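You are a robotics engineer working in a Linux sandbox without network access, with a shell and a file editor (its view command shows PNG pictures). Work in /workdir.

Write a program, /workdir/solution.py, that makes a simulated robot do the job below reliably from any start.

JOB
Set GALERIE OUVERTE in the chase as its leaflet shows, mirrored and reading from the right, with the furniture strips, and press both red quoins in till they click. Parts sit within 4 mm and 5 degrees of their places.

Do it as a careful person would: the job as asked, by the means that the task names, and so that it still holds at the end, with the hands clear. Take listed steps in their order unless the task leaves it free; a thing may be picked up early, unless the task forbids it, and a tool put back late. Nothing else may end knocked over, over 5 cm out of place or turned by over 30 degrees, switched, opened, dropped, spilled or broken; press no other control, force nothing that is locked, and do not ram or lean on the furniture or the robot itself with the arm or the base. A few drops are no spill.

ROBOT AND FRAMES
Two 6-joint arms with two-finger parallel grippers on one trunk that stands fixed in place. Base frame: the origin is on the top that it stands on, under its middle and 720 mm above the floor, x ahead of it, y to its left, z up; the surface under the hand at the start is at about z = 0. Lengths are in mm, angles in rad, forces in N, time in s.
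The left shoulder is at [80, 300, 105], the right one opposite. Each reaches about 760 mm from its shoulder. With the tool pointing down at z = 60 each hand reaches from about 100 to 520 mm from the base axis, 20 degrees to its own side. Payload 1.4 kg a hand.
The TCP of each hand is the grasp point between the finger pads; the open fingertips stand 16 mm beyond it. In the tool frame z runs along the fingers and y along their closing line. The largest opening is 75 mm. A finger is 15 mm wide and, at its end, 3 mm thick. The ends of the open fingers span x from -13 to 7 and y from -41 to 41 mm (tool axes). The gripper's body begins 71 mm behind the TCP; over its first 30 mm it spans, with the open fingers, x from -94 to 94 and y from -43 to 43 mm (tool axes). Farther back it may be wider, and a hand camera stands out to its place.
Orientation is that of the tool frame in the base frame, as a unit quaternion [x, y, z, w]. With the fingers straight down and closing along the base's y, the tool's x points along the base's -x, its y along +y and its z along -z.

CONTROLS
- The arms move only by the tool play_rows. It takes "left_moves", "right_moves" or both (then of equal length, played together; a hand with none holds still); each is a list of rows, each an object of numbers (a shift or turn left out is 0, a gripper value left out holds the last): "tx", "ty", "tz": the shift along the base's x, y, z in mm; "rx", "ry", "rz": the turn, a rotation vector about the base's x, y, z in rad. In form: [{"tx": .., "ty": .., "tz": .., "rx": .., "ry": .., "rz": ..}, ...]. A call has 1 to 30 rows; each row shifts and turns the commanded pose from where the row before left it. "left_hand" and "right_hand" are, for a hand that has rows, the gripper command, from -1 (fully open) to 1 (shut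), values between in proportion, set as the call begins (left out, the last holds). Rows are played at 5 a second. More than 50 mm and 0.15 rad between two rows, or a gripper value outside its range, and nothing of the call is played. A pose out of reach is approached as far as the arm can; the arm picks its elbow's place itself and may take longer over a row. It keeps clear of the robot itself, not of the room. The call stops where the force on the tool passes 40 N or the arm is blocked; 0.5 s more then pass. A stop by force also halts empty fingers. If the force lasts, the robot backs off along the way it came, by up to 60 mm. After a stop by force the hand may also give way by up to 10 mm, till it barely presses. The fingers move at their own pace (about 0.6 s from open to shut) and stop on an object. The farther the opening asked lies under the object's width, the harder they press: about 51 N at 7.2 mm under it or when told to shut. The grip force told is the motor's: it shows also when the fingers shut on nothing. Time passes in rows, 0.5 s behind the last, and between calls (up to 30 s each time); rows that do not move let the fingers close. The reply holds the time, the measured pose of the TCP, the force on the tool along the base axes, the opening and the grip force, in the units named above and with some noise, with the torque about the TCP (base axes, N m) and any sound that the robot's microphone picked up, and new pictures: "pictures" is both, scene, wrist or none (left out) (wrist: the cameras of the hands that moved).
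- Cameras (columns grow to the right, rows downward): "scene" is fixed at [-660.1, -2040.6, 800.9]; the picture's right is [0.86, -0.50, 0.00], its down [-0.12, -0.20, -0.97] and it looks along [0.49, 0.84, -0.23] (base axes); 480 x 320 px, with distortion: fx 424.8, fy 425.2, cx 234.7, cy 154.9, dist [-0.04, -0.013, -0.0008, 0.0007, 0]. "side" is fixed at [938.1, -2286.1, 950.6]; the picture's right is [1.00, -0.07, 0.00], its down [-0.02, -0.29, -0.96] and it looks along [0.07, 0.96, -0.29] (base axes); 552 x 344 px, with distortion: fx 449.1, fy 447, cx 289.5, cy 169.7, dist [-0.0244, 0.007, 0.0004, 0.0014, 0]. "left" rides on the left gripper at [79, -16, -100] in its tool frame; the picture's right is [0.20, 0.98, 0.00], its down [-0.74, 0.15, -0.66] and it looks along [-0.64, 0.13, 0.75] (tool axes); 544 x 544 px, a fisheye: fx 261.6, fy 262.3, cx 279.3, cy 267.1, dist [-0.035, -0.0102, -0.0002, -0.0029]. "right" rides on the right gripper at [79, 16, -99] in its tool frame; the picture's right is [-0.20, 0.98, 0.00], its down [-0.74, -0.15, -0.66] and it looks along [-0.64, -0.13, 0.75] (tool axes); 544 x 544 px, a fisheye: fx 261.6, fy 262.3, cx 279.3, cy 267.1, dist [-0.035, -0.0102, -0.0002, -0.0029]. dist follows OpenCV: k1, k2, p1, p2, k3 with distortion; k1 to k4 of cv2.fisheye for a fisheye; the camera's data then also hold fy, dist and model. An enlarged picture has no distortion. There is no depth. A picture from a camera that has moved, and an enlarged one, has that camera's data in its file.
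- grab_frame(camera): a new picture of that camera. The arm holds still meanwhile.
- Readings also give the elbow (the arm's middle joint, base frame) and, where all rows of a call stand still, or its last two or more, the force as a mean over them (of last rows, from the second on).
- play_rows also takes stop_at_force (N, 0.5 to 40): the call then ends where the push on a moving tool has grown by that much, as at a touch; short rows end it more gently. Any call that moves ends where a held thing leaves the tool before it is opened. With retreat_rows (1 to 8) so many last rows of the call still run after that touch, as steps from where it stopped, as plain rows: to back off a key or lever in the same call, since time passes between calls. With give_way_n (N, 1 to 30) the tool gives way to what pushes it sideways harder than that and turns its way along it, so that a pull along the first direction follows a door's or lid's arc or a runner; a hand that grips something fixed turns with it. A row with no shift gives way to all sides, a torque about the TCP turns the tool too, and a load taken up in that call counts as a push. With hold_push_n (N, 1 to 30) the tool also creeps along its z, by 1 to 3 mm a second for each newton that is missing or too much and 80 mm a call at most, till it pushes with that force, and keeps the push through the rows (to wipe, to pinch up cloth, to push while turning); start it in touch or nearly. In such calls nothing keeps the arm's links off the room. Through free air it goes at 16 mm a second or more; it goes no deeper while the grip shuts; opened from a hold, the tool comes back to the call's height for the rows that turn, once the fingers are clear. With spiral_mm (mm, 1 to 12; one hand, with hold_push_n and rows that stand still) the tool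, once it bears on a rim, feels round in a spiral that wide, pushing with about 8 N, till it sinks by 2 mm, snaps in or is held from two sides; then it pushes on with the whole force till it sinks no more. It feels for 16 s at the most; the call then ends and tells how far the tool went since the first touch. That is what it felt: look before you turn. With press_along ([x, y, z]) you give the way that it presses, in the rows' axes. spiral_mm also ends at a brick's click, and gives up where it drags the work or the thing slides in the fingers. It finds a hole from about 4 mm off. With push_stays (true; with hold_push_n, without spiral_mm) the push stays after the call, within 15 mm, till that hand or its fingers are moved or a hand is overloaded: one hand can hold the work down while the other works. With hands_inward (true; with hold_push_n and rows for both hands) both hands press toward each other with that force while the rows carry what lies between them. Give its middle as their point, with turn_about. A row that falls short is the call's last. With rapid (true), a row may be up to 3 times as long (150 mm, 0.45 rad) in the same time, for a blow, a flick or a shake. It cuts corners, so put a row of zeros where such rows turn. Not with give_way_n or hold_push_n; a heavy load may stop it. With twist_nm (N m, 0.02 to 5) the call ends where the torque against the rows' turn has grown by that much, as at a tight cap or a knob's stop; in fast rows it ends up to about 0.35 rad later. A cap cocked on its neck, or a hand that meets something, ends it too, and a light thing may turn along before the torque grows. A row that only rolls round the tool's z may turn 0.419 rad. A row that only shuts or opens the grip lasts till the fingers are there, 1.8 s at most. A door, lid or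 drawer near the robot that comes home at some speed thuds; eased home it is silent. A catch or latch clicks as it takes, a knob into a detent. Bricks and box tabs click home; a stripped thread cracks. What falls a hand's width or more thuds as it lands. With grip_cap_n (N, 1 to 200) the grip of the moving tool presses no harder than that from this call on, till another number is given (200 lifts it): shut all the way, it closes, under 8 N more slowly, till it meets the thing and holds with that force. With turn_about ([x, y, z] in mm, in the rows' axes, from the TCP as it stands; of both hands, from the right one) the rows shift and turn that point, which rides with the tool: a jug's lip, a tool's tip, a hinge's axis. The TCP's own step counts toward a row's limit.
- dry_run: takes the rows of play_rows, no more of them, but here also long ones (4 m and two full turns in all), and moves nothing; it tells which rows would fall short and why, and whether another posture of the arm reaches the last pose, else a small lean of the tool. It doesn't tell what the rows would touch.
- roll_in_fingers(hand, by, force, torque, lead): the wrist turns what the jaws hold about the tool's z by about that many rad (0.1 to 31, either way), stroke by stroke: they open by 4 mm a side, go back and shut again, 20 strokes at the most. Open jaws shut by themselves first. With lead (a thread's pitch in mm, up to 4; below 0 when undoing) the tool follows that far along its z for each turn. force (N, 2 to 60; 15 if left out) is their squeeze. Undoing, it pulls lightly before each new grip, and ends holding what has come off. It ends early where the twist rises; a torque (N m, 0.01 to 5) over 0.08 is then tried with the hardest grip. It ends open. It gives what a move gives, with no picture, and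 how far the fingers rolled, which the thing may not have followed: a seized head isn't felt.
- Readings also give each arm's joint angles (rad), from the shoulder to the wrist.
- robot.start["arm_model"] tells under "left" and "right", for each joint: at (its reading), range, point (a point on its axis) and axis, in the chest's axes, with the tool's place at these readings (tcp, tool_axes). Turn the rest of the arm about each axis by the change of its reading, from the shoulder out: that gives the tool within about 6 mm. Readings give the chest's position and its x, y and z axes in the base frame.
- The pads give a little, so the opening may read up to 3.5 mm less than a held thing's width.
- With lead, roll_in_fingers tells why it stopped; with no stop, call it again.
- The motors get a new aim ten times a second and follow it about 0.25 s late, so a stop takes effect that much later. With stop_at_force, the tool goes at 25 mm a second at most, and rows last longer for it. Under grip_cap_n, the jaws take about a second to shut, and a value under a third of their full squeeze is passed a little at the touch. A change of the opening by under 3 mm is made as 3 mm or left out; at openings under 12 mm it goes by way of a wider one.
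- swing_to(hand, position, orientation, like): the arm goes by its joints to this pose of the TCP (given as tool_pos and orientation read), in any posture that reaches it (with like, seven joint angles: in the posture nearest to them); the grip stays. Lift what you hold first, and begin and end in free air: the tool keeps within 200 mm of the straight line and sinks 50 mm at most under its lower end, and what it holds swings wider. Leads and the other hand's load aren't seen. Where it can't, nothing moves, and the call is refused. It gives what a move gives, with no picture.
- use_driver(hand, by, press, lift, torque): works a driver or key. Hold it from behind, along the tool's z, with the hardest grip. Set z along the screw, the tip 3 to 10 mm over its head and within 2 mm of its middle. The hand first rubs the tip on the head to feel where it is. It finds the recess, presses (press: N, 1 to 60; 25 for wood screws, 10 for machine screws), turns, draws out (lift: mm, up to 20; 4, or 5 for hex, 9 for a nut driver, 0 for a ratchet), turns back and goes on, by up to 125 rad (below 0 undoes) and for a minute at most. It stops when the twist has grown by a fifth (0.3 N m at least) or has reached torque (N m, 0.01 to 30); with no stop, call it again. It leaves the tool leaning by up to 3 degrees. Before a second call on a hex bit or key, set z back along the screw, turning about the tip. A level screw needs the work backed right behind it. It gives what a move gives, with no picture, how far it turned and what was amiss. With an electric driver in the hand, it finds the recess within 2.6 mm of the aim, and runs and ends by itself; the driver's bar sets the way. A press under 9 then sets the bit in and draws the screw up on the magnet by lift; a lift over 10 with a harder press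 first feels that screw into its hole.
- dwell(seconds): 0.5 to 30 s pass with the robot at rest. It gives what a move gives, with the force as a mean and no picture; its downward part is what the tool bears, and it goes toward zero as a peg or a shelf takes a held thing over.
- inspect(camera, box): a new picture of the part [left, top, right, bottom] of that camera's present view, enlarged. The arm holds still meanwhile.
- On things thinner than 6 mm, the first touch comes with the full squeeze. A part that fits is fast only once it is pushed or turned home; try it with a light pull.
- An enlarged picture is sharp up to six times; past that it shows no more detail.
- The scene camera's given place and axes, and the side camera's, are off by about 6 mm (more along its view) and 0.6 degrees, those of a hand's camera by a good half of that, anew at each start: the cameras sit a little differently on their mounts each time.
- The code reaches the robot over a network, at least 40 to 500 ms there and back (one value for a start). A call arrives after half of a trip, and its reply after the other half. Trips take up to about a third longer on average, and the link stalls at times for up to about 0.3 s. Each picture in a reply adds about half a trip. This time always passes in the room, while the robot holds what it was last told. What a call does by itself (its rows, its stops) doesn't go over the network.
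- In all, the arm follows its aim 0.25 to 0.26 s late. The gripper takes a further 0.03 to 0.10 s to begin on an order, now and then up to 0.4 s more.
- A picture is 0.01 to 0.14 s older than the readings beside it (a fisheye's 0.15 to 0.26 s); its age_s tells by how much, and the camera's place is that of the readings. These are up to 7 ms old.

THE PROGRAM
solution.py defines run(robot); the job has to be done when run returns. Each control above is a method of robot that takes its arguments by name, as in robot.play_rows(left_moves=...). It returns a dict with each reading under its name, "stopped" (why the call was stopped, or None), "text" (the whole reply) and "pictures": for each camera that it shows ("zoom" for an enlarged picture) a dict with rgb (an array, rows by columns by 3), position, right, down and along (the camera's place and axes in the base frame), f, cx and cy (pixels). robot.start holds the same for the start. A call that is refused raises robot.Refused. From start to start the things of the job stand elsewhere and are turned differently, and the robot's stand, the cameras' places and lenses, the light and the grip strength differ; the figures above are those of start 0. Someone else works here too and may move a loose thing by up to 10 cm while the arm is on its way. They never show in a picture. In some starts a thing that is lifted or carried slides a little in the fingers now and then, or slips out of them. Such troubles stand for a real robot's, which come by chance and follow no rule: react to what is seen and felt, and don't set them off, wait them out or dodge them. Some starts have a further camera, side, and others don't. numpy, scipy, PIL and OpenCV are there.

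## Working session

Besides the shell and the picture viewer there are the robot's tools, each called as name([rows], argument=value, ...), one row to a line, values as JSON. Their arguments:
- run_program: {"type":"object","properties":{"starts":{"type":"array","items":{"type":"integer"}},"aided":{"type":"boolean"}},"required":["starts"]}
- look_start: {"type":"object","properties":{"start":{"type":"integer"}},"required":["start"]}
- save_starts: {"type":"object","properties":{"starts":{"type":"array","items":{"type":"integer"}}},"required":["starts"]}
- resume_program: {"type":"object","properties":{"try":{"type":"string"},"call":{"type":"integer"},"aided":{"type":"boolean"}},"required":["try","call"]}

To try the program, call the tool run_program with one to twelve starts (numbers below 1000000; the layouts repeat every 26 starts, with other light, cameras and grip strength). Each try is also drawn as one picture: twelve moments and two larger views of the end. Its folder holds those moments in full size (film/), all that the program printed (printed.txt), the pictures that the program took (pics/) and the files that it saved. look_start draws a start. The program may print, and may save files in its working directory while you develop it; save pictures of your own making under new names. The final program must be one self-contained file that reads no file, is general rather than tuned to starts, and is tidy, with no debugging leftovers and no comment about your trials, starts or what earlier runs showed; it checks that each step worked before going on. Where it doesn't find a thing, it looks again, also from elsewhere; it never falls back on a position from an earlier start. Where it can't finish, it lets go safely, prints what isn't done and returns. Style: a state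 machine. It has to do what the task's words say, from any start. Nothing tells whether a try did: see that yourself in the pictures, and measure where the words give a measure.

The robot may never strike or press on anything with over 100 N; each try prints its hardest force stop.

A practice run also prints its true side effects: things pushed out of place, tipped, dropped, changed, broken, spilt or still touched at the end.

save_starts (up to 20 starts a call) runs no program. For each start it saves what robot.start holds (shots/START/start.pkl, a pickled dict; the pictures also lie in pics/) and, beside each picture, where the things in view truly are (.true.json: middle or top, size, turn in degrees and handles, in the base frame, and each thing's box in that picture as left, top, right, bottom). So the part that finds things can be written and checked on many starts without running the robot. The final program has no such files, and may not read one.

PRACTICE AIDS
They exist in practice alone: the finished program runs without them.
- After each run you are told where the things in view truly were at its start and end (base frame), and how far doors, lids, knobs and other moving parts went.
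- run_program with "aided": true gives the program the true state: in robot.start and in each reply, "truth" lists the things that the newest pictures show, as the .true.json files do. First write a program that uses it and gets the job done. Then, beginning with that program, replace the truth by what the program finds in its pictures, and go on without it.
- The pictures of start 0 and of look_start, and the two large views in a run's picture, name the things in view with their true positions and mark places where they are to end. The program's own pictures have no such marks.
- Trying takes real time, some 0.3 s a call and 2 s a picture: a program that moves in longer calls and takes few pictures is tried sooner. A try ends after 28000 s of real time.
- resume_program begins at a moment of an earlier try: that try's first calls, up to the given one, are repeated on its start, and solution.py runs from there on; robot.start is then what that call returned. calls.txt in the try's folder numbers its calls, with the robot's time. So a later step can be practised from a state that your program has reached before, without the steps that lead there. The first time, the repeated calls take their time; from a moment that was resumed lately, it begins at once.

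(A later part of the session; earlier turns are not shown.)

```bash
cd /workdir/dev; cat p2b_detect.py; cat wrap.py; cat dig2.sh dig3.sh
```

```text
# ---------------------------------------------------------------------------- finding things

MODELS = {kind: Thing(kind) for kind in ("board", "chase", *LETTER_WIDTH, *BAR_SIZE)}
TWO_WAYS_ALIKE = ("board", "O", "I", *BAR_SIZE)
HALF_TURN = turn(np.pi * UP)
SHARP_RANGE = 340.0
# How far a pose may be off in x, y, z and about these axes.
KNOWN = np.zeros(6)
RESTING = np.array([0.7, 0.7, 0.0, 0.0, 0.0, 0.012])
SLID = np.array([4.0, 4.0, 0.0, 0.0, 0.0, 0.1])
LEANING = np.array([4.0, 4.0, 0.5, 0.15, 0.15, 0.1])
TUMBLED = np.array([5.0, 5.0, 5.0, 0.15, 0.15, 0.15])
CAMERA = np.array([3.0, 3.0, 3.0, 0.02, 0.02, 0.02])


class Patch:
    """A square of a picture as seen from above, with how much better each colour of the palette
    explains each of its cells than the known things do."""

    def __init__(self, view, things, centre, radius, cell):
        self.eye, self.cell = view.eye, cell
        self.points = square_grid(centre, int(radius / cell), cell)
        shape = self.points.shape[:2]
        self.rays = (self.points - self.eye) / np.linalg.norm(self.points - self.eye, axis=2, keepdims=True)
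        pixels = view.project(self.points.reshape(-1, 3)).reshape(*shape, 2)
        errors = (tone(view.colours_at(pixels)) - PALETTE_TONE[:, None, None]) / (0.33, 0.11, 0.06)
        self.known = cast(things, self.eye, self.rays.reshape(-1, 3))[2].reshape(shape)
        # Where nothing is known there may be anything, so a colour that doesn't fit counts less there.
        most = np.where(self.known == MATERIAL["table"], 5, 12)
        misfit = np.minimum((errors ** 2).sum(axis=3), most).astype(np.float32)
        self.gains = (np.take_along_axis(misfit, self.known[None], axis=0) - misfit) * view.is_clear(pixels)

    def match(self, thing, reach):
        """Shifts a thing from the patch's middle to where it gains most; gives the gain and the thing."""
        border = int(reach / self.cell)
        rays = self.rays[border:-border, border:-border]
        distance, colour = (a.reshape(rays.shape[:2]) for a in thing.hit(self.eye, rays.reshape(-1, 3)))
        scores = sum(cv2.matchTemplate(self.gains[index], np.float32((colour == index) & (distance < np.inf)),
                                       cv2.TM_CCORR) for index in np.unique(colour[distance < np.inf]))
        shift = (np.array(np.unravel_index(scores.argmax(), scores.shape)) - border) * self.cell
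        return scores.max() * self.cell ** 2, thing.at(pose((*shift, 0)) @ thing.pose)


def best_matches(view, things, candidates, reach):
    """Tries candidates that stand at one spot; gives (gain, thing) pairs, the best first."""
    size = max(length(thing.size) for thing in candidates)
    patch = Patch(view, things, candidates[0].centre, size / 2 + 15 + reach, max(1.5, size / 100))
    return sorted((patch.match(thing, reach) for thing in candidates), key=lambda pair: -pair[0])


def search(view, things, kinds, foot, reach):
    """The few things of these kinds, standing near foot, that best explain the picture, with their gains."""
    step = np.pi / (12 if kinds[0] in LETTER_WIDTH else 24)
    candidates = [MODELS[kind].at(flat(*foot, yaw)) for kind in kinds
                  for yaw in np.arange(-np.pi / 2, (0.5 if kind in TWO_WAYS_ALIKE else 1.5) * np.pi - 0.01, step)]
    matches, results = best_matches(view, things, candidates, reach), []
    for gain, thing in matches:
        if len(results) == 4 or (results and gain < 0.7 * matches[0][0]):
            break
        if not any(is_alike(thing, other) for _, other in results):
            for angle, near in ((step / 2, reach / 2), (step / 5, reach / 4)):
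                turned = [thing.at(nudged(thing.pose, np.r_[np.zeros(5), k * angle])) for k in (0, -1, 1)]
                gain, thing = best_matches(view, things, turned, max(near, 3))[0]
            results.append((gain, thing))
    return results


def search_fallen(view, things, kind, centre, reach):
    """The few poses, of any attitude, in which a part near centre best explains the picture."""
    if "strip" in kind:
        ups, yaws = [(0, slope, 1) for slope in np.arange(-0.45, 0.5, 0.15)], np.arange(24) * np.pi / 24
    else:
        ups = [up for up in itertools.product(range(-2, 3), repeat=3) if np.abs(up).max() == 2]
        yaws = np.arange(16) * np.pi / 8
    candidates = [MODELS[kind].centred(turn(yaw * UP) @ raising(up), centre) for up in ups for yaw in yaws]
    results = []
    for gain, thing in best_matches(view, things, candidates, reach):
        if len(results) == 6:
            break
        if not any(is_alike(thing, other) for _, other in results):
            for angle in (0.5 * yaws[1], 0.25 * yaws[1], 0.15 * yaws[1]):
                steps = angle * np.r_[[np.zeros(3)], np.eye(3), -np.eye(3)]
                turned = [thing.centred(turn(step) @ thing.pose, thing.centre) for step in steps]
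                gain, thing = best_matches(view, things, turned, 4)[0]
            results.append((gain, thing))
    return results


def is_alike(thing, other):
    """Tells whether two things are of one kind and face about the same way."""
    ways = (thing.pose, thing.pose @ HALF_TURN) if thing.kind in TWO_WAYS_ALIKE else (thing.pose,)
    return thing.kind == other.kind and any(length(difference(way, other.pose)[3:]) < 0.5 for way in ways)


def corners_in_sight(view, thing):
    corners = thing.corners().reshape(4, 2, 3).mean(axis=1)
    return view.is_clear(view.project(corners)) & (np.linalg.norm(corners - view.eye, axis=1) < 1.3 * SHARP_RANGE)


def camera_over_board(view):
    """The camera's pose in the board's own frame, or None unless a corner of the board shows."""
    as_read = view.pose
    for tilt in ((0, 0), (0, 0.09), (0, -0.09), (0.09, 0), (-0.09, 0)):
        view.pose = nudged(as_read, np.r_[0, 0, 0, tilt, 0])
        _, board = search(view, [], ["board"], (*view.eye[:2], 0), 450)[0]
        spreads = {view: np.array([0, 0, 8, 0.07, 0.07, 0]), board: 5 * SLID}
        found = fit(view, [board], spreads, (30, 20, 12, 8, 5, 3, 2))[board]
        if found.sight > 50 and found.both_ways > 0.75 and corners_in_sight(view, board).any():
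            return inverse(board.pose) @ view.pose
    return None


def strange_spots(view, things, anywhere):
    """Middle and area of each patch that the known things don't explain, on the bare board and
    the chase or anywhere."""
    patch = Patch(view, things, (*view.eye[:2], BOARD_TOP + 10), 270, 3.0)
    bare = np.isin(patch.known, (MATERIAL["board"], MATERIAL["iron"]))
    near = np.linalg.norm(patch.points - view.eye, axis=2) < SHARP_RANGE
    odd = np.uint8((patch.gains[MATERIAL["wood"]:].max(axis=0) > (4 if anywhere else 5)) & (bare | anywhere) & near)
    odd = cv2.morphologyEx(cv2.morphologyEx(odd, cv2.MORPH_OPEN, np.ones((2, 2))), cv2.MORPH_CLOSE, np.ones((3, 3)))
    count, labels = cv2.connectedComponents(odd)
    blobs = sorted((patch.points[labels == label] for label in range(1, count)), key=len, reverse=True)
    return [(blob.mean(axis=0), len(blob) * patch.cell ** 2) for blob in blobs if len(blob) > 30]


def height_under(things, point):
    return 200.0 - cast(things, np.array([*point[:2], 200.0]), np.array([[0.0, 0.0, -1.0]]))[0][0]


def best_fit(view, things, thing, guesses, enough=0.7):
    """Fits a thing from each guess of its pose, spread and handicap until one suits well; keeps the best."""
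    outcomes = []
    for start, spread, handicap in guesses:
        thing.pose = start
        found = fit(view, things + [thing], {view: KNOWN, thing: spread}, (9, 6, 3, 2))[thing]
        outcomes.append(((found.share + found.both_ways) / 2 - handicap, found, thing.pose))
        if outcomes[-1][0] > enough:
            break
    _, found, thing.pose = max(outcomes, key=lambda outcome: outcome[0])
    return found


def flat_or_leaning(view, thing):
    """Guesses for a thing that looks as if it stood flat at its place, but may lean on something."""
    to_eye = (view.eye - thing.centre) / (view.eye - thing.centre)[2]
    return [(pose(lift * to_eye) @ thing.pose, spread, handicap)
            for lift, spread, handicap in ((0, SLID, 0), (1.5, LEANING, 0.1), (7, LEANING, 0.2))]


def lying_or_tumbled(view, things, thing):
    """Guesses for a fallen thing: on a face on what is under it, or just as it looks."""
    to_eye = (view.eye - thing.centre) / (view.eye - thing.centre)[2]
    level = thing.centred(laid_flat(thing.pose), thing.centre)
    lift = height_under(things, thing.centre) - level.foot[2]
    return [(pose(lift * to_eye) @ level.pose, SLID, 0.1), (thing.pose, TUMBLED, 0.15)]


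def identify(view, things, foot, families, fallen=(), least_gain=1.5):
    """The thing that stands near foot, by its colours and its edges, or None if none shows clearly.

    families gives lists of kinds of like size, each with how far its middle may lie from foot.
    fallen gives further candidates, as search_fallen does.
    """
    results = [(gain, thing, flat_or_leaning(view, thing))
               for kinds, reach in families for gain, thing in search(view, things, kinds, foot, reach)]
    results += [(gain, thing, lying_or_tumbled(view, things, thing)) for gain, thing in fallen]
    best_gain, rated = max(gain for gain, _, _ in results), []
    for gain, thing, guesses in results:
        if gain > max(0.5 * best_gain, least_gain * thing.size[0] * thing.size[1]):
            found = best_fit(view, things, thing, guesses)
            rated.append((gain * found.share, found, thing))
    merit, found, thing = max(rated, key=lambda rating: rating[0], default=(0.0, Found(), None))
    if found.sight < 25 or found.both_ways < 0.5:
        return None
    has_rival = any(rating > 0.9 * merit and not is_alike(thing, other) for rating, _, other in rated)
    return None if has_rival and thing.is_letter and not quarters_of(thing.pose) else thing


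# ---------------------------------------------------------------------------- the scene

# Kinds of like size, and how far their middle may lie from that of the patch that shows of them.
PART_FAMILIES = ((list(LETTER_WIDTH), 18), (["quoin"], 18), (["short strip"], 50), (["long strip"], 80))


def overlap(outline, other):
    hulls = [cv2.convexHull(np.float32(points[:, :2])) for points in (outline, other)]
    return cv2.intersectConvexConvex(*hulls)[0]


class Scene:
    """What is known of the board, the chase, the loose parts and the parts that are set."""

    def __init__(self, board):
        self.board, self.chase, self.loose, self.set = board, None, [], []
        self.chase_was = None

    @property
    def things(self):
        return [self.board] + self.loose + ([self.chase] + self.set if self.chase else [])

    def without(self, thing):
        return [other for other in self.things if other is not thing]

    def locate(self, view, held):
        """Fits the view and the things in it; gives what fit gives, or None if they don't agree."""
        starts = {mover: mover.pose for mover in self.things + [view]}
        outcomes = []
        for doubt, radii in ((1, (12, 9, 6, 4, 2)), (3, (28, 18, 12, 9, 6, 4, 2))):
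            spreads = {**dict.fromkeys(self.things, RESTING), self.board: KNOWN, view: doubt * CAMERA}
            found = fit(view, self.things + held, spreads, radii)
            agreed = sum(sight * share for sight, share, _ in found.values() if share > 0.55)
            outcomes.append((agreed, found, {mover: mover.pose for mover in starts}))
            for mover, start in starts.items():
                mover.pose = start
            if agreed > 0.7 * sum(each.sight for each in found.values()):
                break
        agreed, found, poses = max(outcomes, key=lambda outcome: outcome[0])
        if agreed < 50:
            return None
        view.pose = poses[view]
        for thing, (sight, share, _) in found.items():
            if sight > 15 and share > 0.5 and length(thing.centre - view.eye) < SHARP_RANGE:
                thing.pose = poses[thing]
        return found

    def may_be_there(self, view, held, part):
        """Tells whether the colours at a part's place look more like the part than like its absence."""
        return best_matches(view, self.without(part) + held, [part], 3)[0][0] > 0.5 * part.size[0] * part.size[1]

    def forget_missing(self, view, held, found):
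        """Drops the chase and the loose parts that are not where they were."""
        def is_amiss(thing, sight, share):
            is_near = length(thing.centre - view.eye) < SHARP_RANGE
            return is_near and found[thing].sight > sight and found[thing].both_ways < share
        self.loose = [part for part in self.loose
                      if not is_amiss(part, 30, 0.35) or self.may_be_there(view, held, part)]
        if self.chase and is_amiss(self.chase, 100, 0.25):
            self.chase, self.chase_was = None, self.chase.pose

    def fallen_at(self, view, spot, kind):
        """How a part that has fallen on the known things may lie, if it is what shows at a spot."""
        ray = (spot - view.eye) / length(spot - view.eye)
        centre = view.eye + ray * (cast(self.things, view.eye, ray[None])[0][0] + 14 / ray[2])
        reach = next(reach for kinds, reach in PART_FAMILIES if kind in kinds)
        return search_fallen(view, self.things, kind, centre, reach)

    def discover(self, view, held, lost=None):
        """Adds the things that show whole in the view and are not yet known.

        lost is a kind of part that is also sought off the board, on other things and fallen over.
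        """
        for spot, area in strange_spots(view, self.things + held, bool(lost)):
            is_known = any(length((spot - part.centre)[:2]) < 12 for part in self.loose + self.set)
            if (is_known and not lost) or apply(inverse(self.board.pose), spot)[0] > BOARD_SIZE[0] / 2:
                continue
            foot = (*spot[:2], height_under(self.things, spot))
            if area < 7000:
                fallen = self.fallen_at(view, spot, lost) if lost else []
                part = identify(view, self.things + held, foot, PART_FAMILIES, fallen, 2.0 if lost else 1.5)
                if part and corners_in_sight(view, part).all() and not any(map(part.fills, self.set)):
                    self.add(part)
                    lost = None if part.kind == lost else lost
            elif not self.chase:
                chase = identify(view, self.things + held, foot, [(["chase"], 120)])
                if chase and corners_in_sight(view, chase).sum() >= 2:
                    self.chase = chase
                    for part in self.set:
                        part.pose = chase.pose @ inverse(self.chase_was) @ part.pose

    def add(self, part):
        """Takes in a part, in place of any that was thought to stand there."""
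        self.loose = [other for other in self.loose if not part.fills(other)] + [part]

    def forget(self, part):
        self.loose = [other for other in self.loose if other is not part]

    def is_free(self, outline, but=None):
        """Tells whether nothing but one thing stands on the board within an outline."""
        return not any(overlap(outline, thing.corners()) > 0 for thing in self.without(but)[1:])

    def is_clear(self, points, but):
        """Tells whether points keep off the table, the leaflets behind the board and all things but one."""
        x, _, z = apply(inverse(self.board.pose), points).T
        if np.any((z < 0) | (x > LEAFLET_FOOT + LEAFLET_SLOPE * z)):
            return False
        return not any(thing.holds(points).any() for thing in self.without(but))


"""dev wrapper: logging, look dumps, checkpoints"""
from harness import *
from dbg import *
import time,traceback
N={'look':0}
def install(robot):
    Job=M.Job
    for name in('creep','travel','rise'):
        def mk(name,f):
            def g(s,target,*a,**k):
                n=robot.n
                try: return f(s,target,*a,**k)
                finally:
                    A=s.arm
                    if robot.n>n and name!='rise': print('    %-6s c%d(%d) %s err'%(name,robot.n,robot.n-n,A.side[0]),(difference(A.tool,target)*DEG).round(1),'aim-rd',difference(A.aim,A.read)[:3].round(1),'F',A.force,'w',A.opening)
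            return g
        setattr(Job,name,mk(name,getattr(Job,name)))
    look0=Job.look; view0=Job.view
    def view(s):
        v=view0(s); s._v=v; N['look']+=1; A=s.arm
        sc=s.scene
        d=dict(pic=v.picture,pose=v.pose,mount=A.mount,opening=A.opening,side=A.side,read=A.read,joints=A.joints,call=robot.n,
               things=[(t.kind,t.pose,RESTING if t is not sc.board else KNOWN) for t in sc.things] if sc else [],held=(A.held.kind,A.tool@A.grip) if A.held else None,nset=len(sc.set) if sc else 0)
        pickle.dump(d,open('l%03d.pkl'%robot.n,'wb')); return v
    def look(s,unsure=None,lost=None):
        A=s.arm; before=A.tool; old={t:t.pose for t in s.scene.things}; g0=A.grip; t0=time.process_time()
        v,q=look0(s,unsure,lost); n=sum(a for a,b,_ in q.values())
        print('  look c%d n %d %.2f innov'%(robot.n,n,sum(a*b for a,b,_ in q.values())/n),(difference(A.tool,before)*DEG).round(1),'%.1fs'%(time.process_time()-t0),
              'low:',['%s %d %.2f'%(t.kind,a,b) for t,(a,b,_) in q.items() if a>30 and b<.6])
        if A.held: print('     held',A.held.kind,np.array(q[A.held]),(difference(A.grip,g0)*DEG).round(1))
        for t in [unsure] if unsure else []: print('     unsure',t.kind,np.array(q[t]),(difference(t.pose,old[t])*DEG).round(1))
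        for t in s.scene.things:
            if t not in old: print('     NEW',t.kind,t.centre.round(0),'%.0f'%np.degrees(yaw_of(t.pose)),'up',t.pose[2,:3].round(1))
        for t in old:
            if t not in s.scene.things: print('     GONE',t.kind,t.pose[:3,3].round(0),np.array(q[t]))
        cv2.imwrite('v%03d.jpg'%robot.n,draw(v,s.scene.things+([A.held] if A.held else []))[...,::-1])
        return v,q
    Job.view=view; Job.look=look
def run(robot,**k):
    out=sys.stdout; sys.stdout=open('log.txt','w',buffering=1)
    try: r=run1(robot,**k)
    except Exception: r=traceback.format_exc(); print(r)
    sys.stdout.close(); sys.stdout=out; print(r)
def run1(robot,ck=None,upto=None,hook=None):
    robot=Proxy(robot,0); install(robot)
    if ck:
        job,state,robot.n=load(ck,robot)
        for a in job.arms.values(): a.take(robot.start)
    else: job,state=M.Job(robot),State.FIND_BOARD
    while state is not State.DONE:
        job._v=None
        for a in job.arms.values(): a.reply={k:v for k,v in a.reply.items() if k!='pictures'}
        if state in(State.CHOOSE,State.SET,State.RECOVER,State.PRESS,State.CHECK): dump((job,state,robot.n),'ck%03d_%s.pkl'%(robot.n,state.name),robot)
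        t0=time.process_time(); old=state
        print('== %s c%d t%.0f'%(state.name,robot.n,robot.t),(job.slot.kind,job.slots.index(job.slot)) if job.slot and state is not State.CHOOSE else '')
        if hook: state=hook(job,state,robot) or state
        state=job.step(state)
        if old is State.CHOOSE and state is State.PICK:
            r=job.route; print('   route',r.arm.side,r.part.kind,r.part.pose[:2,3].round(),'toolyaw %.0f'%np.degrees(yaw_of(r.part.pose@r.hold)),'open',round(r.opening),'lean %.2f'%np.arcsin((lie_of(r.part)@r.hold)[2,0]),'tilt %.1f>%.1f'%(tilt_of(r.part.pose),tilt_of(r.goal)),'chase' if r.into_chase else ('aside',r.goal[:2,3].round(),round(np.degrees(yaw_of(r.goal)))),'%.1fs'%(time.process_time()-t0))
        if old is State.CHECK and job.slot.part and job.scene.chase: print('   off slot',(job.misplacement(job.slot,job.slot.part)*DEG).round(1))
        if old is State.INSPECT and job.scene.chase and all(s.part for s in job.slots): print('   INSPECT',[s.kind for s in job.amiss],'worst',np.abs([job.misplacement(s,s.part)*DEG for s in job.slots]).max(0).round(1))
        if upto and state is State.CHOOSE and sum(s.part is not None for s in job.slots)>=upto: break
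    print('RESULT',job.undone() or 'all done','t %.0f'%robot.t)
    return '%s t %.0f'%(job.undone()[:3] or 'all done',robot.t)
#!/bin/bash
# compact story of a run
for d in "$@"; do echo "=== $d"; python3 - /workdir/runs/$d/log.txt <<'PY'
import sys,re
T=open(sys.argv[1]).read(); T=T[T.index('== CHOOSE'):]; o=[]; c=''
for l in T.split('\n'):
    l=re.sub(r'\s+',' ',l).strip()
    m=re.match(r'== (\w+) c(\d+)',l)
    if m: c=m[2]
    if l.startswith('route'):
        m=re.match(r'route (\w)\w+ (.*?) \[.*lean (\S+) tilt (\S+) (\S+)',l)
        o.append('%s:%s%s%s'%(m[1],m[2][:5],'' if m[4]=='0.0>0.0' else ' '+m[4],'=>\n' if m[5]=='chase' else '~'))
    elif l.startswith('INJ'): o.append('DROP')
    elif l.startswith('NEW'): o.append('+'+re.sub(r'\. |\.\]|\[ ?',' ',l[4:].split('up')[0])+('' if re.search(r' 1\. ?\]$',l) else l.split('up')[1].replace('. ',' ')))
    elif l.startswith('GONE'): o.append('-'+l[5:].split('[')[0])
    elif l.startswith('== SURVEY'): o.append('SURV'+c)
    elif l.startswith('!!'): o.append(l[:60])
    elif re.match(r'[A-Z_]+: ',l) and 'slipped' not in l: o.append('{c%s %s}'%(c,l))
    elif l.startswith('RESULT'): o.append(l[:50])
print(re.sub(r' +',' ',' '.join(o)))
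PY
done
#!/bin/bash
# only the oddities of runs
for d in "$@"; do echo "=== $d: $(/workdir/dev/dig2.sh $d | tail -n +2 | tr '\n' ' ' | sed -E 's/[rl]:[A-Za-z ]{1,5}(~|=>)//g; s/!! call [0-9]+ heard[^]]*\]/snap/g; s/RESULT all done//; s/ +/ /g' | cut -c1-${W:-600}) pushes $(grep -c '^== PUSH' /workdir/runs/$d/log.txt)"; done
```

```bash
cd /workdir/runs; grep -n "long strip', 16" 028_start204/log.txt | head -20; awk '/== SET c5[0-9][0-9].*long strip/,0' 028_start204/log.txt | cut -c1-210 | head -90
```

```text
632:== PICK c554 t824 ('long strip', 16)
638:== PUT_ASIDE c563 t839 ('long strip', 16)
645:== PICK c569 t849 ('long strip', 16)
651:== SET c576 t859 ('long strip', 16)
659:== CHECK c588 t877 ('long strip', 16)
== SET c576 t859 ('long strip', 16)
    travel c578(2) r err [-0.3 -1.   0.5 -0.2  0.  -0.7] aim-rd [ 0.3  0.9 -0.3] F [1.3 1.9 0.4] w 15.9
  look c579 n 1347 0.94 innov [-0.8 -0.7  0.3 -0.1  0.3 -0. ] 1.8s low: []
     held long strip [64.86  0.93  0.92] [-1.  -0.1  0.4  0.  -0.1 -0.1]
    creep  c581(2) r err [-0.4 -0.4 -0.4  0.2  0.2  0.1] aim-rd [ 1.   0.8 -1.1] F [-0.3  0.7 -0.8] w 15.9
    creep  c583(2) r err [ 0.6  0.6 -0.1  0.4 -0.2 -0.1] aim-rd [ 0.3 -0.3 -2.1] F [ 0.3  0.7 -0.8] w 15.9
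    creep  c584(1) r err [-0.1  3.5  0.6  0.6 -0.3 -0.1] aim-rd [ 0.5 -3.7 -0.7] F [-0.7  0.8 -0.1] w 15.9
    creep  c586(2) r err [ 0.4  2.4  3.5  0.7 -0.1  0. ] aim-rd [-0.3 -5.4 -8.5] F [-0.1 -1.1  5.5] w 15.9
== CHECK c588 t877 ('long strip', 16)
  look c589 n 1367 0.92 innov [-0.2  0.4 -0.1  0.2 -0.2  0.2] 1.7s low: ['long strip 116 0.57']
     unsure long strip [116.77   0.57   0.48] [1.6 0.3 0.  0.  0.  0. ]
   off slot [-10.3   0.4   0.9   1.2  17.3   0.4]
== CHOOSE c589 t877 
   route right quoin [ 430. -329.] toolyaw -3 open 72 lean -0.00 tilt 0.0>0.0 chase 0.0s
== PICK c589 t877 ('quoin', 17)
    travel c590(1) r err [ 0.6  2.   1.   0.1 -0.6  0.4] aim-rd [-0.5 -2.  -1. ] F [-2.3  0.  -1.2] w 72.0
  look c591 n 380 0.99 innov [ 1.4 -0.6 -0.5 -0.1  0.   0.1] 0.2s low: []
     unsure quoin [120.76   1.     1.  ] [-0.8 -0.3 -0.  -0.  -0.  -0. ]
    creep  c595(4) r err [ 0.9  0.1 -0.6 -0.1 -0.1 -0.3] aim-rd [ 0.3 -1.1  0.9] F [-0.4 -0.4 -0.3] w 72.0
== SET c596 t889 ('quoin', 17)
    travel c598(2) r err [ 0.4 -0.6  1.5  0.   0.2 -0.2] aim-rd [-0.3  0.4 -1.2] F [-1.9 -1.1 -1.3] w 49.1
  look c599 n 1508 0.88 innov [ 0.   0.  -0.2  0.2 -0.2  0.1] 1.6s low: ['E 56 0.58']
     held quoin [93.25  0.76  0.76] [-0.8 -0.  -0.6  0.3  1.2 -0.2]
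    creep  c601(2) r err [-0.1 -0.7  0.2  0.   0.4 -0.2] aim-rd [ 1.4  2.2 -0.1] F [-2.1 -0.5 -1.8] w 49.1
    creep  c607(6) r err [-0.6 -0.6  4.9  0.   0.1 -0. ] aim-rd [  1.6  -0.8 -11.7] F [-0.7 -0.2  8.9] w 49.1
    creep  c608(1) r err [-4.3 -0.5  5.3 -0.1  0.6 -0.2] aim-rd [ 4.5  0.3 -5. ] F [-2.4 -0.3  2.4] w 49.1
    creep  c614(6) r err [ 0.3  0.3 12.6 -0.  -0.  -0. ] aim-rd [  0.   -0.9 -19.6] F [-0.8 -6.5 20.1] w 49.1
SET: the quoin doesn't go in
== RECOVER c614 t911 ('quoin', 17)
== PUT_ASIDE c614 t911 ('quoin', 17)
   !! call 616 play_rows STOPPED None ["right hand out of reach, approached as far as the arm can: row 4 (row 4: the arm would meet the robot's body; short by 14.0 mm and 0.017 rad)"]
   !! call 617 play_rows STOPPED None ["right hand out of reach, approached as far as the arm can: row 1 (row 1: the arm would meet the robot's body; short by 22.0 mm and 0.017 rad)"]
    travel c617(2) r err [ 5.8 35.1  1.9 -0.3 -0.3 -0.8] aim-rd [0. 0. 0.] F [2.2 0.9 0.9] w 49.1
PUT_ASIDE: a pose was out of reach
== RECOVER c617 t915 ('quoin', 17)
== PUT_ASIDE c617 t915 ('quoin', 17)
   !! call 618 play_rows STOPPED None ["right hand out of reach, approached as far as the arm can: row 1 (row 1: the arm would meet the robot's body; short by 21.0 mm and 0.017 rad)"]
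    travel c618(1) r err [ 5.8 35.1  1.9 -0.3 -0.3 -0.8] aim-rd [0. 0. 0.] F [ 1.   0.9 -0.5] w 49.1
PUT_ASIDE: a pose was out of reach
== RECOVER c618 t916 ('quoin', 17)
== PUT_ASIDE c618 t916 ('quoin', 17)
   !! call 619 play_rows STOPPED None ["right hand out of reach, approached as far as the arm can: row 1 (row 1: the arm would meet the robot's body; short by 21.0 mm and 0.017 rad)"]
    travel c619(1) r err [ 5.8 35.1  1.9 -0.3 -0.3 -0.8] aim-rd [0. 0. 0.] F [1.2 1.9 0.1] w 49.1
PUT_ASIDE: a pose was out of reach
== RECOVER c619 t917 ('quoin', 17)
== PUT_ASIDE c619 t917 ('quoin', 17)
   !! call 620 play_rows STOPPED None ["right hand out of reach, approached as far as the arm can: row 1 (row 1: the arm would meet the robot's body; short by 20.0 mm and 0.017 rad)"]
    travel c620(1) r err [ 5.8 35.1  1.9 -0.3 -0.3 -0.8] aim-rd [0. 0. 0.] F [ 1.2  0.6 -0.1] w 49.1
PUT_ASIDE: a pose was out of reach
== RECOVER c620 t918 ('quoin', 17)
== PUT_ASIDE c620 t918 ('quoin', 17)
   !! call 621 play_rows STOPPED None ["right hand out of reach, approached as far as the arm can: row 1 (row 1: the arm would meet the robot's body; short by 22.0 mm and 0.017 rad)"]
    travel c621(1) r err [ 5.7 35.1  1.8 -0.3 -0.3 -0.8] aim-rd [0. 0. 0.] F [ 1.2  1.4 -0.2] w 49.1
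PUT_ASIDE: a pose was out of reach
== RECOVER c621 t918 ('quoin', 17)
== PUT_ASIDE c621 t918 ('quoin', 17)
   !! call 622 play_rows STOPPED None ["right hand out of reach, approached as far as the arm can: row 1 (row 1: the arm would meet the robot's body; short by 21.0 mm and 0.017 rad)"]
    travel c622(1) r err [ 5.7 35.1  1.8 -0.3 -0.3 -0.8] aim-rd [0. 0. 0.] F [ 1.3  0.1 -0.3] w 49.1
PUT_ASIDE: a pose was out of reach
== RECOVER c622 t919 ('quoin', 17)
== PUT_ASIDE c622 t919 ('quoin', 17)
   !! call 623 play_rows STOPPED None ["right hand out of reach, approached as far as the arm can: row 1 (row 1: the arm would meet the robot's body; short by 22.0 mm and 0.017 rad)"]
    travel c623(1) r err [ 5.7 35.1  1.8 -0.3 -0.3 -0.8] aim-rd [0. 0. 0.] F [1.3 0.4 0.6] w 49.1
PUT_ASIDE: a pose was out of reach
== RECOVER c623 t920 ('quoin', 17)
== PUT_ASIDE c623 t920 ('quoin', 17)
   !! call 624 play_rows STOPPED None ["right hand out of reach, approached as far as the arm can: row 1 (row 1: the arm would meet the robot's body; short by 21.0 mm and 0.017 rad)"]
    travel c624(1) r err [ 5.7 35.1  1.8 -0.3 -0.3 -0.8] aim-rd [0. 0. 0.] F [ 1.2  0.2 -0.4] w 49.1
PUT_ASIDE: a pose was out of reach
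== RECOVER c624 t921 ('quoin', 17)
== PUT_ASIDE c624 t921 ('quoin', 17)
   !! call 625 play_rows STOPPED None ["right hand out of reach, approached as far as the arm can: row 1 (row 1: the arm would meet the robot's body; short by 21.0 mm and 0.017 rad)"]
    travel c625(1) r err [ 5.7 35.1  1.8 -0.3 -0.3 -0.8] aim-rd [0. 0. 0.] F [0.7 0.7 1.1] w 49.1
PUT_ASIDE: a pose was out of reach
== RECOVER c625 t921 ('quoin', 17)
== PUT_ASIDE c625 t921 ('quoin', 17)
   !! call 626 play_rows STOPPED None ["right hand out of reach, approached as far as the arm can: row 1 (row 1: the arm would meet the robot's body; short by 20.0 mm and 0.017 rad)"]
    travel c626(1) r err [ 5.6 35.   1.8 -0.3 -0.3 -0.8] aim-rd [0. 0. 0.] F [ 1.   1.1 -0.7] w 49.1
PUT_ASIDE: a pose was out of reach
== RECOVER c626 t922 ('quoin', 17)
== PUT_ASIDE c626 t922 ('quoin', 17)
   !! call 627 play_rows STOPPED None ["right hand out of reach, approached as far as the arm can: row 1 (row 1: the arm would meet the robot's body; short by 21.0 mm and 0.017 rad)"]
    travel c627(1) r err [ 5.6 35.   1.8 -0.3 -0.3 -0.8] aim-rd [0. 0. 0.] F [1.5 0.6 0.5] w 49.1
PUT_ASIDE: a pose was out of reach
== RECOVER c627 t923 ('quoin', 17)
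== PUT_ASIDE c627 t923 ('quoin', 17)
   !! call 628 play_rows STOPPED None ["right hand out of reach, approached as far as the arm can: row 1 (row 1: the arm would meet the robot's body; short by 20.0 mm and 0.017 rad)"]
    travel c628(1) r err [ 5.6 35.   1.8 -0.3 -0.3 -0.8] aim-rd [0. 0. 0.] F [ 0.8  0.4 -0.7] w 49.1
PUT_ASIDE: a pose was out of reach
== RECOVER c628 t924 ('quoin', 17)
```

```bash
cd /workdir/runs; awk '/== CHOOSE/,0' 028_start201/log.txt | cut -c1-200 | head -120 | grep -v "^    travel" | head -95; grep -n "STOPPED" 028_start201/log.txt | grep -v "None" | cut -c1-220
```

```text
== CHOOSE c22 t64 
== SURVEY c22 t64 ('short strip', 0)
  look c25 n 1332 0.98 innov [ 0.1 -0.5 -0.7  0.2  0.   0.2] 0.3s low: []
  look c27 n 1169 0.98 innov [ 0.  -1.4  0.2  0.   0.2 -0.3] 0.2s low: []
  look c29 n 1227 0.97 innov [-0.8 -0.   0.6 -0.2 -0.1  0. ] 0.3s low: []
  look c31 n 1629 0.94 innov [ 0.1 -0.1 -0.8 -0.1 -0.3 -0.1] 2.8s low: []
  look c34 n 1070 0.88 innov [-0.1  1.   1.  -0.3  0.2  0.2] 2.8s low: []
  look c36 n 807 0.91 innov [-0.4 -1.7  0.4  0.  -0.1 -0.1] 2.1s low: []
  look c38 n 1009 0.92 innov [ 0.5  0.6 -0.6  0.2  0.2  0.2] 2.3s low: ['L 30 0.41']
     NEW short strip [474. 183.  20.] -1 up [-0. -0.  1.]
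== CHOOSE c38 t91 
   route left short strip [474. 183.] toolyaw 89 open 39 lean 0.00 tilt 0.0>0.0 ('aside', array([321.,  52.]), -135) 0.9s
== PICK c38 t91 ('short strip', 0)
  look c40 n 741 0.69 innov [ 0.8 -0.2  0.2 -0.  -0.1 -0.1] 1.4s low: ['long strip 164 0.00']
     unsure short strip [98.86  0.95  0.92] [-0.1 -0.4 -0.  -0.   0.  -0.3]
     GONE long strip [421.  65.  12.] [164.12   0.     0.  ]
    creep  c42(2) l err [-0.9  0.3 -0.4 -0.2 -0.1 -0. ] aim-rd [ 0.1  1.  -3.5] F [-0.5 -1.1  1. ] w 38.8
== PUT_ASIDE c43 t104 ('short strip', 0)
  look c46 n 742 0.82 innov [-0.9 -0.9 -1.9  0.2 -0.  -0. ] 1.4s low: ['T 44 0.39']
     held short strip [61.27  0.78  0.7 ] [-0.4  0.3  0.  -1.7  0.7 -0.1]
    creep  c52(6) l err [-0.2 -0.  14.3 -0.2  0.3 -0.2] aim-rd [  2.6   0.7 -21.3] F [-2.8  0.8  9.1] w 15.7
PUT_ASIDE: the short strip doesn't get down to the board
== RECOVER c52 t119 ('short strip', 0)
== PUT_ASIDE c52 t119 ('short strip', 0)
  look c55 n 759 0.88 innov [ 0.8 -0.2  1.  -0.2 -0.1  0.2] 1.1s low: ['T 36 0.50']
     held short strip [60.05  0.99  0.98] [ 0.   0.1  0.1 -0.4 -0.1  0. ]
    creep  c61(6) l err [ 0.7 -0.5 13.8  0.  -0.4  0. ] aim-rd [ -2.5   1.6 -20.8] F [-1.9  1.9  8.8] w 15.7
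    creep  c62(1) l err [ 1.2 -0.2  3.5 -0.  -0.6 -0.1] aim-rd [-1.3  0.2 -3.5] F [ 6.2 -6.5  2.6] w 15.7
== CHOOSE c64 t135 
   route right short strip [298.  78.] toolyaw -45 open 39 lean -0.00 tilt 0.0>0.0 chase 0.0s
== PICK c64 t135 ('short strip', 0)
  look c67 n 578 0.88 innov [-0.5 -0.6 -0.8  0.2 -0.9  0.1] 2.1s low: ['short strip 103 0.59']
     unsure short strip [103.48   0.59   0.33] [-2.7 -2.8  0.  -0.  -0.  -3.3]
     NEW long strip [335.  95.  20.] 1 up [-0. -0.  1.]
PICK: the short strip is not where it was
== RECOVER c67 t141 ('short strip', 0)
  look c69 n 1612 0.94 innov [-1.6 -0.7 -0.1 -0.3 -0.2  0.2] 2.4s low: []
     NEW short strip [297.  78.  27.] 41 up [ 0.2 -0.2  1. ]
== CHOOSE c69 t146 
   route right short strip [299.  78.] toolyaw 133 open 39 lean -0.00 tilt 0.3>0.0 chase 0.0s
== PICK c69 t146 ('short strip', 0)
   !! call 70 play_rows STOPPED None ['right hand out of reach, approached as far as the arm can: row 6 (row 6: joint 4 at its end (1 is at the shoulder); short by 2.0 mm and 0.122 rad)']
   !! call 71 play_rows STOPPED None ['right hand out of reach, approached as far as the arm can: row 1 (row 1: joint 4 at its end (1 is at the shoulder); short by 1.0 mm and 0.07 rad)']
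   !! call 72 play_rows STOPPED None ['right hand out of reach, approached as far as the arm can: row 1 (row 1: joint 4 at its end (1 is at the shoulder); short by 1.0 mm and 0.07 rad)']
   !! call 73 play_rows STOPPED None ['right hand out of reach, approached as far as the arm can: row 1 (row 1: joint 4 at its end (1 is at the shoulder); short by 1.0 mm and 0.07 rad)']
   !! call 74 play_rows STOPPED None ['right hand out of reach, approached as far as the arm can: row 1 (row 1: joint 4 at its end (1 is at the shoulder); short by 1.0 mm and 0.07 rad)']
   !! call 75 play_rows STOPPED None ['right hand out of reach, approached as far as the arm can: row 2 (row 2: joint 4 at its end (1 is at the shoulder); short by 3.0 mm and 0.122 rad)']
   !! call 76 play_rows STOPPED None ['right hand out of reach, approached as far as the arm can: row 2 (row 2: joint 4 at its end (1 is at the shoulder); short by 2.0 mm and 0.07 rad)']
  look c78 n 762 0.82 innov [ 0.1  0.9 -0.8  0.1 -0.3 -0.2] 0.2s low: []
     unsure short strip [141.85   0.84   0.36] [-0.1 -1.   0.   0.   0.   0.9]
    creep  c79(1) r err [-0.3 -0.9  0.8 -0.2 -0.4  0.2] aim-rd [ 0.3  1.  -0.8] F [1.  3.3 0.4] w 38.8
== SET c80 t162 ('short strip', 0)
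  look c83 n 1559 0.92 innov [-0.8  1.1 -0.1  0.1 -0.1  0.3] 0.5s low: []
     held short strip [87.82  0.85  0.83] [-0.4 -0.6 -1.5 -0.1 -4.7  0.6]
SET: the short strip has slid in the fingers
== RECOVER c83 t168 ('short strip', 0)
== PUT_ASIDE c83 t168 ('short strip', 0)
  look c85 n 943 0.94 innov [-1.5  2.   0.9  0.4 -0.2  0.5] 0.4s low: []
     held short strip [95.6   0.81  0.77] [ 0.  -0.   0.4 -0.1  0.2 -0. ]
    creep  c87(2) r err [-0.7 -0.2 -0.7 -0.3  0.5 -0.3] aim-rd [ 0.9  0.2 -3.2] F [-8.2 -1.9 -0.8] w 16.1
== CHOOSE c89 t179 
   route right short strip [ 464. -202.] toolyaw -90 open 39 lean -0.00 tilt 0.0>0.0 chase 0.0s
== PICK c89 t179 ('short strip', 0)
  look c91 n 875 0.96 innov [-0.1 -0.4 -0.4  0.1  0.  -0.1] 0.3s low: []
     unsure short strip [98.26  0.92  0.91] [ 1.9  0.  -0.   0.  -0.   0.5]
    creep  c93(2) r err [-0.5  0.2 -0.9 -0.   0.1  0. ] aim-rd [ 0.1  0.3 -4.1] F [-0.1  0.5  0.1] w 38.8
== SET c94 t185 ('short strip', 0)
  look c97 n 1444 0.96 innov [ 1.  -0.1 -0.8 -0.1 -0.4 -0.2] 0.3s low: []
     held short strip [91.44  0.95  0.93] [-0.2 -0.7  2.5 -0.7  1.4  0.6]
    creep  c99(2) r err [ 0.2  0.4  0.1 -0.  -0.   0.2] aim-rd [ 1.5 -0.2 -1.3] F [-0.2 -0.3  0.3] w 15.7
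    creep  c101(2) r err [-1.2 -0.5 -0.8 -0.   0.1 -0.1] aim-rd [ 0.  -0.4 -3.4] F [-0.3  0.2  0.6] w 15.7
    creep  c102(1) r err [-2.2  0.7  1.4 -0.1  0.4 -0.1] aim-rd [ 2.2 -0.8 -1.3] F [-1.8 -0.5 -1.7] w 15.7
== CHECK c104 t200 ('short strip', 0)
  look c105 n 1502 0.97 innov [ 0.8  0.1 -0.1  0.1 -0.2  0.1] 0.3s low: []
     unsure short strip [91.31  0.96  0.96] [-0.8  1.5 -0.  -0.   0.   0.5]
   off slot [ 0.2 10.9 -0.   0.   0.   0.4]
== PUSH c105 t200 ('short strip', 0)
    creep  c108(2) r err [-0.4  0.8 -0.8  0.3 -0.1 -0.1] aim-rd [ 0.4 -0.6 -3.8] F [-0.4  0.4  0.8] w 0.0
    creep  c109(1) r err [ 1.8  2.2  0.8  0.2  0.  -0.4] aim-rd [-1.8 -2.3 -0.8] F [1.7 0.7 0.3] w 0.0
    creep  c110(1) r err [ 0.8  0.9  1.2  0.1  0.  -0.3] aim-rd [-0.8 -0.9 -1.1] F [-2.3 -1.3 -0.4] w 0.0
== CHECK c111 t210 ('short strip', 0)
  look c112 n 1599 0.96 innov [-0.3 -0.4 -0.   0.1  0.2  0. ] 0.3s low: []
     unsure short strip [115.44   0.97   0.87] [-0.3  0.4 -0.   0.  -0.  -0.1]
   off slot [-0.1  0.4 -0.  -0.  -0.  -0.1]
== CHOOSE c112 t210 
   route right G [ 215. -370.] toolyaw 85 open 64 lean -0.00 tilt 0.0>0.0 chase 0.0s
== PICK c112 t210 ('G', 1)
  look c114 n 1022 0.97 innov [-0.2  0.6 -1.   0.1 -0.1  0.3] 0.2s low: []
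     unsure G [99.23  0.98  0.98] [ 0.1  0.8 -0.  -0.   0.   0.2]
    creep  c116(2) r err [ 0.1  0.2 -1.1 -0.2 -0.1  0.1] aim-rd [-0.7 -0.  -3. ] F [-0.5 -0.2  0.7] w 63.7
== SET c117 t219 ('G', 1)
  look c120 n 1110 0.97 innov [-0.5 -0.4  0.1  0.1 -0.   0.2] 0.2s low: []
     held G [78.71  0.94  0.91] [ 0.  -0.  -0.3 -0.2  0.3  0.1]
    creep  c122(2) r err [-0.6 -0.2 -0.5 -0.1  0.1 -0.1] aim-rd [ 0.2 -0.7 -2.5] F [-0.3  0.7  1.3] w 41.3
    creep  c124(2) r err [ 0.4  0.7  0.5  0.1 -0.  -0.1] aim-rd [ 0.5 -0.7 -3.5] F [0.5 1.1 3.1] w 41.3
743:   !! call 676 play_rows STOPPED stopped in row 4 (right hand): the force on the tool passed its limit at 40 N (the readings are from after the stop); the commanded pose is now the measured one []
```

```bash
cd /workdir/runs; awk '/== PICK c4[78][0-9]/,/== SET c52/' 028_start206/log.txt | cut -c1-200 | head -80
```

```text
== PICK c482 t706 ('E', 15)
    travel c483(1) r err [ 0.5  1.5 -1.3  0.  -0.2 -0. ] aim-rd [-0.4 -1.4  1.1] F [-1.9  1.2 -1. ] w 0.0
    travel c484(1) l err [-1.6 -1.2  1.3 -0.   0.   0.2] aim-rd [ 1.3  1.1 -1.2] F [-2.7  0.3 -0.6] w 64.4
  look c485 n 301 0.91 innov [ 1.  -0.1  0.3  0.   0.1 -0. ] 0.1s low: []
     unsure E [109.62   0.77   0.7 ] [-0.1 -0.4 -0.   0.   0.   0.1]
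    creep  c488(3) l err [-0.2 -0.2 -1.2 -0.1  0.1  0. ] aim-rd [ 0.   1.3 -2.7] F [ 0.2 -0.6  0.5] w 64.4
== PUT_ASIDE c489 t716 ('E', 15)
    travel c491(1) l err [ 0.4 -0.9  1.  -0.3 -0.3 -0. ] aim-rd [-0.4  0.8 -0.8] F [-0.7  2.8 -0.9] w 41.2
  look c492 n 640 0.92 innov [-0.3  0.   0.   0.1 -0.2 -0. ] 0.4s low: []
     held E [71.    0.69  0.67] [ 2.5 -0.3 -3.1 -0.2 -0.9  0.1]
PUT_ASIDE: the place on the board won't do
== RECOVER c492 t721 ('E', 15)
== PUT_ASIDE c492 t721 ('E', 15)
    travel c493(1) l err [-0.1  0.9  0.8 -0.1  0.3 -0.3] aim-rd [ 0.1 -0.8 -0.7] F [ 2.4 -1.2  0.3] w 41.2
  look c494 n 578 0.94 innov [-0.1  0.5 -0.4  0.2  0.1  0.1] 1.6s low: []
     held E [82.    0.71  0.69] [-0.4  0.2  1.4 -0.3  1.2  0.3]
    creep  c496(2) l err [ 0.4 -0.6  1.2 -0.  -0.1 -0.1] aim-rd [-1.1  1.3 -3.8] F [-0.9 -0.1  1.6] w 41.2
== CHOOSE c498 t730 
   route right E [266.  75.] toolyaw 90 open 64 lean -0.00 tilt 0.0>0.0 chase 0.0s
== PICK c498 t730 ('E', 15)
    travel c500(2) l err [-1.4 -0.1  1.6 -0.1 -0.3  0. ] aim-rd [ 1.2  0.1 -1.4] F [-1.8 -1.4  0.6] w 54.2
    travel c501(1) r err [ 2.5  0.8  2.7  0.3 -0.3 -0.4] aim-rd [-2.3 -0.7 -2.5] F [-1.3 -4.6 -1.9] w 63.8
  look c502 n 802 0.83 innov [ 0.8 -0.4  0.2  0.1 -0.1  0. ] 2.2s low: ['chase 121 0.51']
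     unsure E [117.75   0.92   0.91] [-0.8 -0.8 -0.  -0.  -0.  -0. ]
     GONE chase [ 274. -119.   12.] [121.     0.51   0.19]
     GONE short strip [ 280. -214.   15.] [0. 0. 0.]
     GONE G [ 320. -190.   15.] [0. 0. 0.]
     GONE A [ 322. -159.   15.] [0. 0. 0.]
     GONE L [ 322. -129.   15.] [0. 0. 0.]
     GONE E [ 323. -104.   15.] [0. 0. 0.]
     GONE R [324. -77.  15.] [0. 0. 0.]
     GONE I [325. -53.  15.] [29.21  0.56  0.36]
     GONE E [325. -33.  15.] [88.45  0.75  0.64]
     GONE long strip [ 293. -112.   15.] [30.55  0.71  0.54]
     GONE O [ 261. -190.   15.] [0. 0. 0.]
     GONE U [ 261. -163.   15.] [0. 0. 0.]
     GONE V [ 262. -135.   15.] [0. 0. 0.]
     GONE E [ 263. -108.   15.] [0. 0. 0.]
     GONE R [264. -81.  15.] [0. 0. 0.]
     GONE T [265. -54.  15.] [62.52  0.66  0.57]
PICK: the chase is not where it was
== RECOVER c502 t736 ('E', 15)
    travel c503(1) r err [-1.7  0.2 -0.6 -0.7  0.3  0.2] aim-rd [ 1.5 -0.2  0.8] F [3.4 5.7 1.2] w 74.8
  look c504 n 621 0.99 innov [-2.3  0.3 -1.1 -0.1  0.1  0.5] 0.1s low: []
== CHOOSE c504 t742 
== SURVEY c504 t742 ('E', 15)
    travel c505(1) r err [-0.  -0.5  2.7 -0.3  0.2 -0.3] aim-rd [-0.   0.4 -2.3] F [ 1.2 -0.5  0.9] w 74.8
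  look c506 n 354 1.00 innov [-0.1  0.5  0.3 -0.   0.1 -0.1] 2.3s low: []
    travel c507(1) r err [-1.  -1.7  1.6 -0.3 -0.3 -0.1] aim-rd [ 0.8  1.5 -1.5] F [-3.2 -0.7 -1.3] w 74.8
  look c508 n 340 1.00 innov [ 0.6 -0.6  0.4 -0.2  0.4 -0.5] 1.2s low: []
    travel c509(1) r err [-2.6 -2.3  1.   0.1 -0.3 -0.1] aim-rd [ 2.2  2.1 -1. ] F [ 0.2 -0.9  0.6] w 74.8
  look c510 n 430 1.00 innov [-0.5 -0.9  0.8  0.2 -0.1  0.2] 1.9s low: []
    travel c511(1) r err [ 0.4 -0.5 -0.  -0.2  0.2 -0.2] aim-rd [-0.4  0.5  0.1] F [1.5 0.9 1.3] w 74.8
  look c512 n 515 0.97 innov [ 0.4 -0.5 -0.7  0.1 -0.1 -0. ] 1.9s low: []
     NEW chase [ 274. -120.   20.] -2 up [-0. -0.  1.]
     NEW short strip [ 280. -214.   23.] 88 up [ 0. -0.  1.]
     NEW G [ 320. -191.   26.] -2 up [0. 0. 1.]
     NEW A [ 321. -159.   26.] -2 up [0. 0. 1.]
     NEW L [ 322. -130.   26.] -2 up [0. 0. 1.]
     NEW E [ 323. -105.   26.] -2 up [0. 0. 1.]
     NEW R [324. -78.  26.] -2 up [0. 0. 1.]
     NEW I [325. -53.  26.] -1 up [0. 0. 1.]
     NEW E [325. -33.  26.] -2 up [0. 0. 1.]
     NEW long strip [ 293. -112.   23.] -2 up [0. 0. 1.]
     NEW O [ 260. -191.   26.] -2 up [0. 0. 1.]
     NEW U [ 261. -164.   26.] -2 up [0. 0. 1.]
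     NEW V [ 262. -136.   26.] -2 up [0. 0. 1.]
     NEW E [ 263. -109.   26.] -2 up [0. 0. 1.]
     NEW R [264. -82.  26.] -2 up [0. 0. 1.]
     NEW T [265. -55.  26.] -2 up [0. 0. 1.]
== CHOOSE c512 t756 
   route right E [265.  75.] toolyaw 90 open 64 lean 0.00 tilt 0.0>0.0 chase 0.0s
== PICK c512 t756 ('E', 15)
    travel c513(1) r err [-0.1 -0.3  3.4  0.5  0.2 -0.6] aim-rd [-0.   0.3 -3.1] F [-0.7 -3.7 -1.2] w 63.8
  look c514 n 803 0.92 innov [ 0.6 -0.3 -0.1  0.1 -0.  -0.1] 0.2s low: []
     unsure E [119.86   0.94   0.94] [-0.3 -0.5 -0.  -0.  -0.  -0.2]
    creep  c515(1) r err [-1.  -1.4 -0.4 -0.3  0.6 -0.4] aim-rd [0.9 1.4 0.5] F [1.2 2.4 0.7] w 63.8
== SET c516 t766 ('E', 15)
    travel c518(2) r err [-1.9 -0.3 -1.2 -0.3  0.5 -0.1] aim-rd [1.7 0.3 1.2] F [ 1.2  4.6 -0.2] w 41.4
  look c519 n 1335 0.96 innov [-1.4  0.2 -0.2 -0.1  0.1  0.2] 0.6s low: []
```

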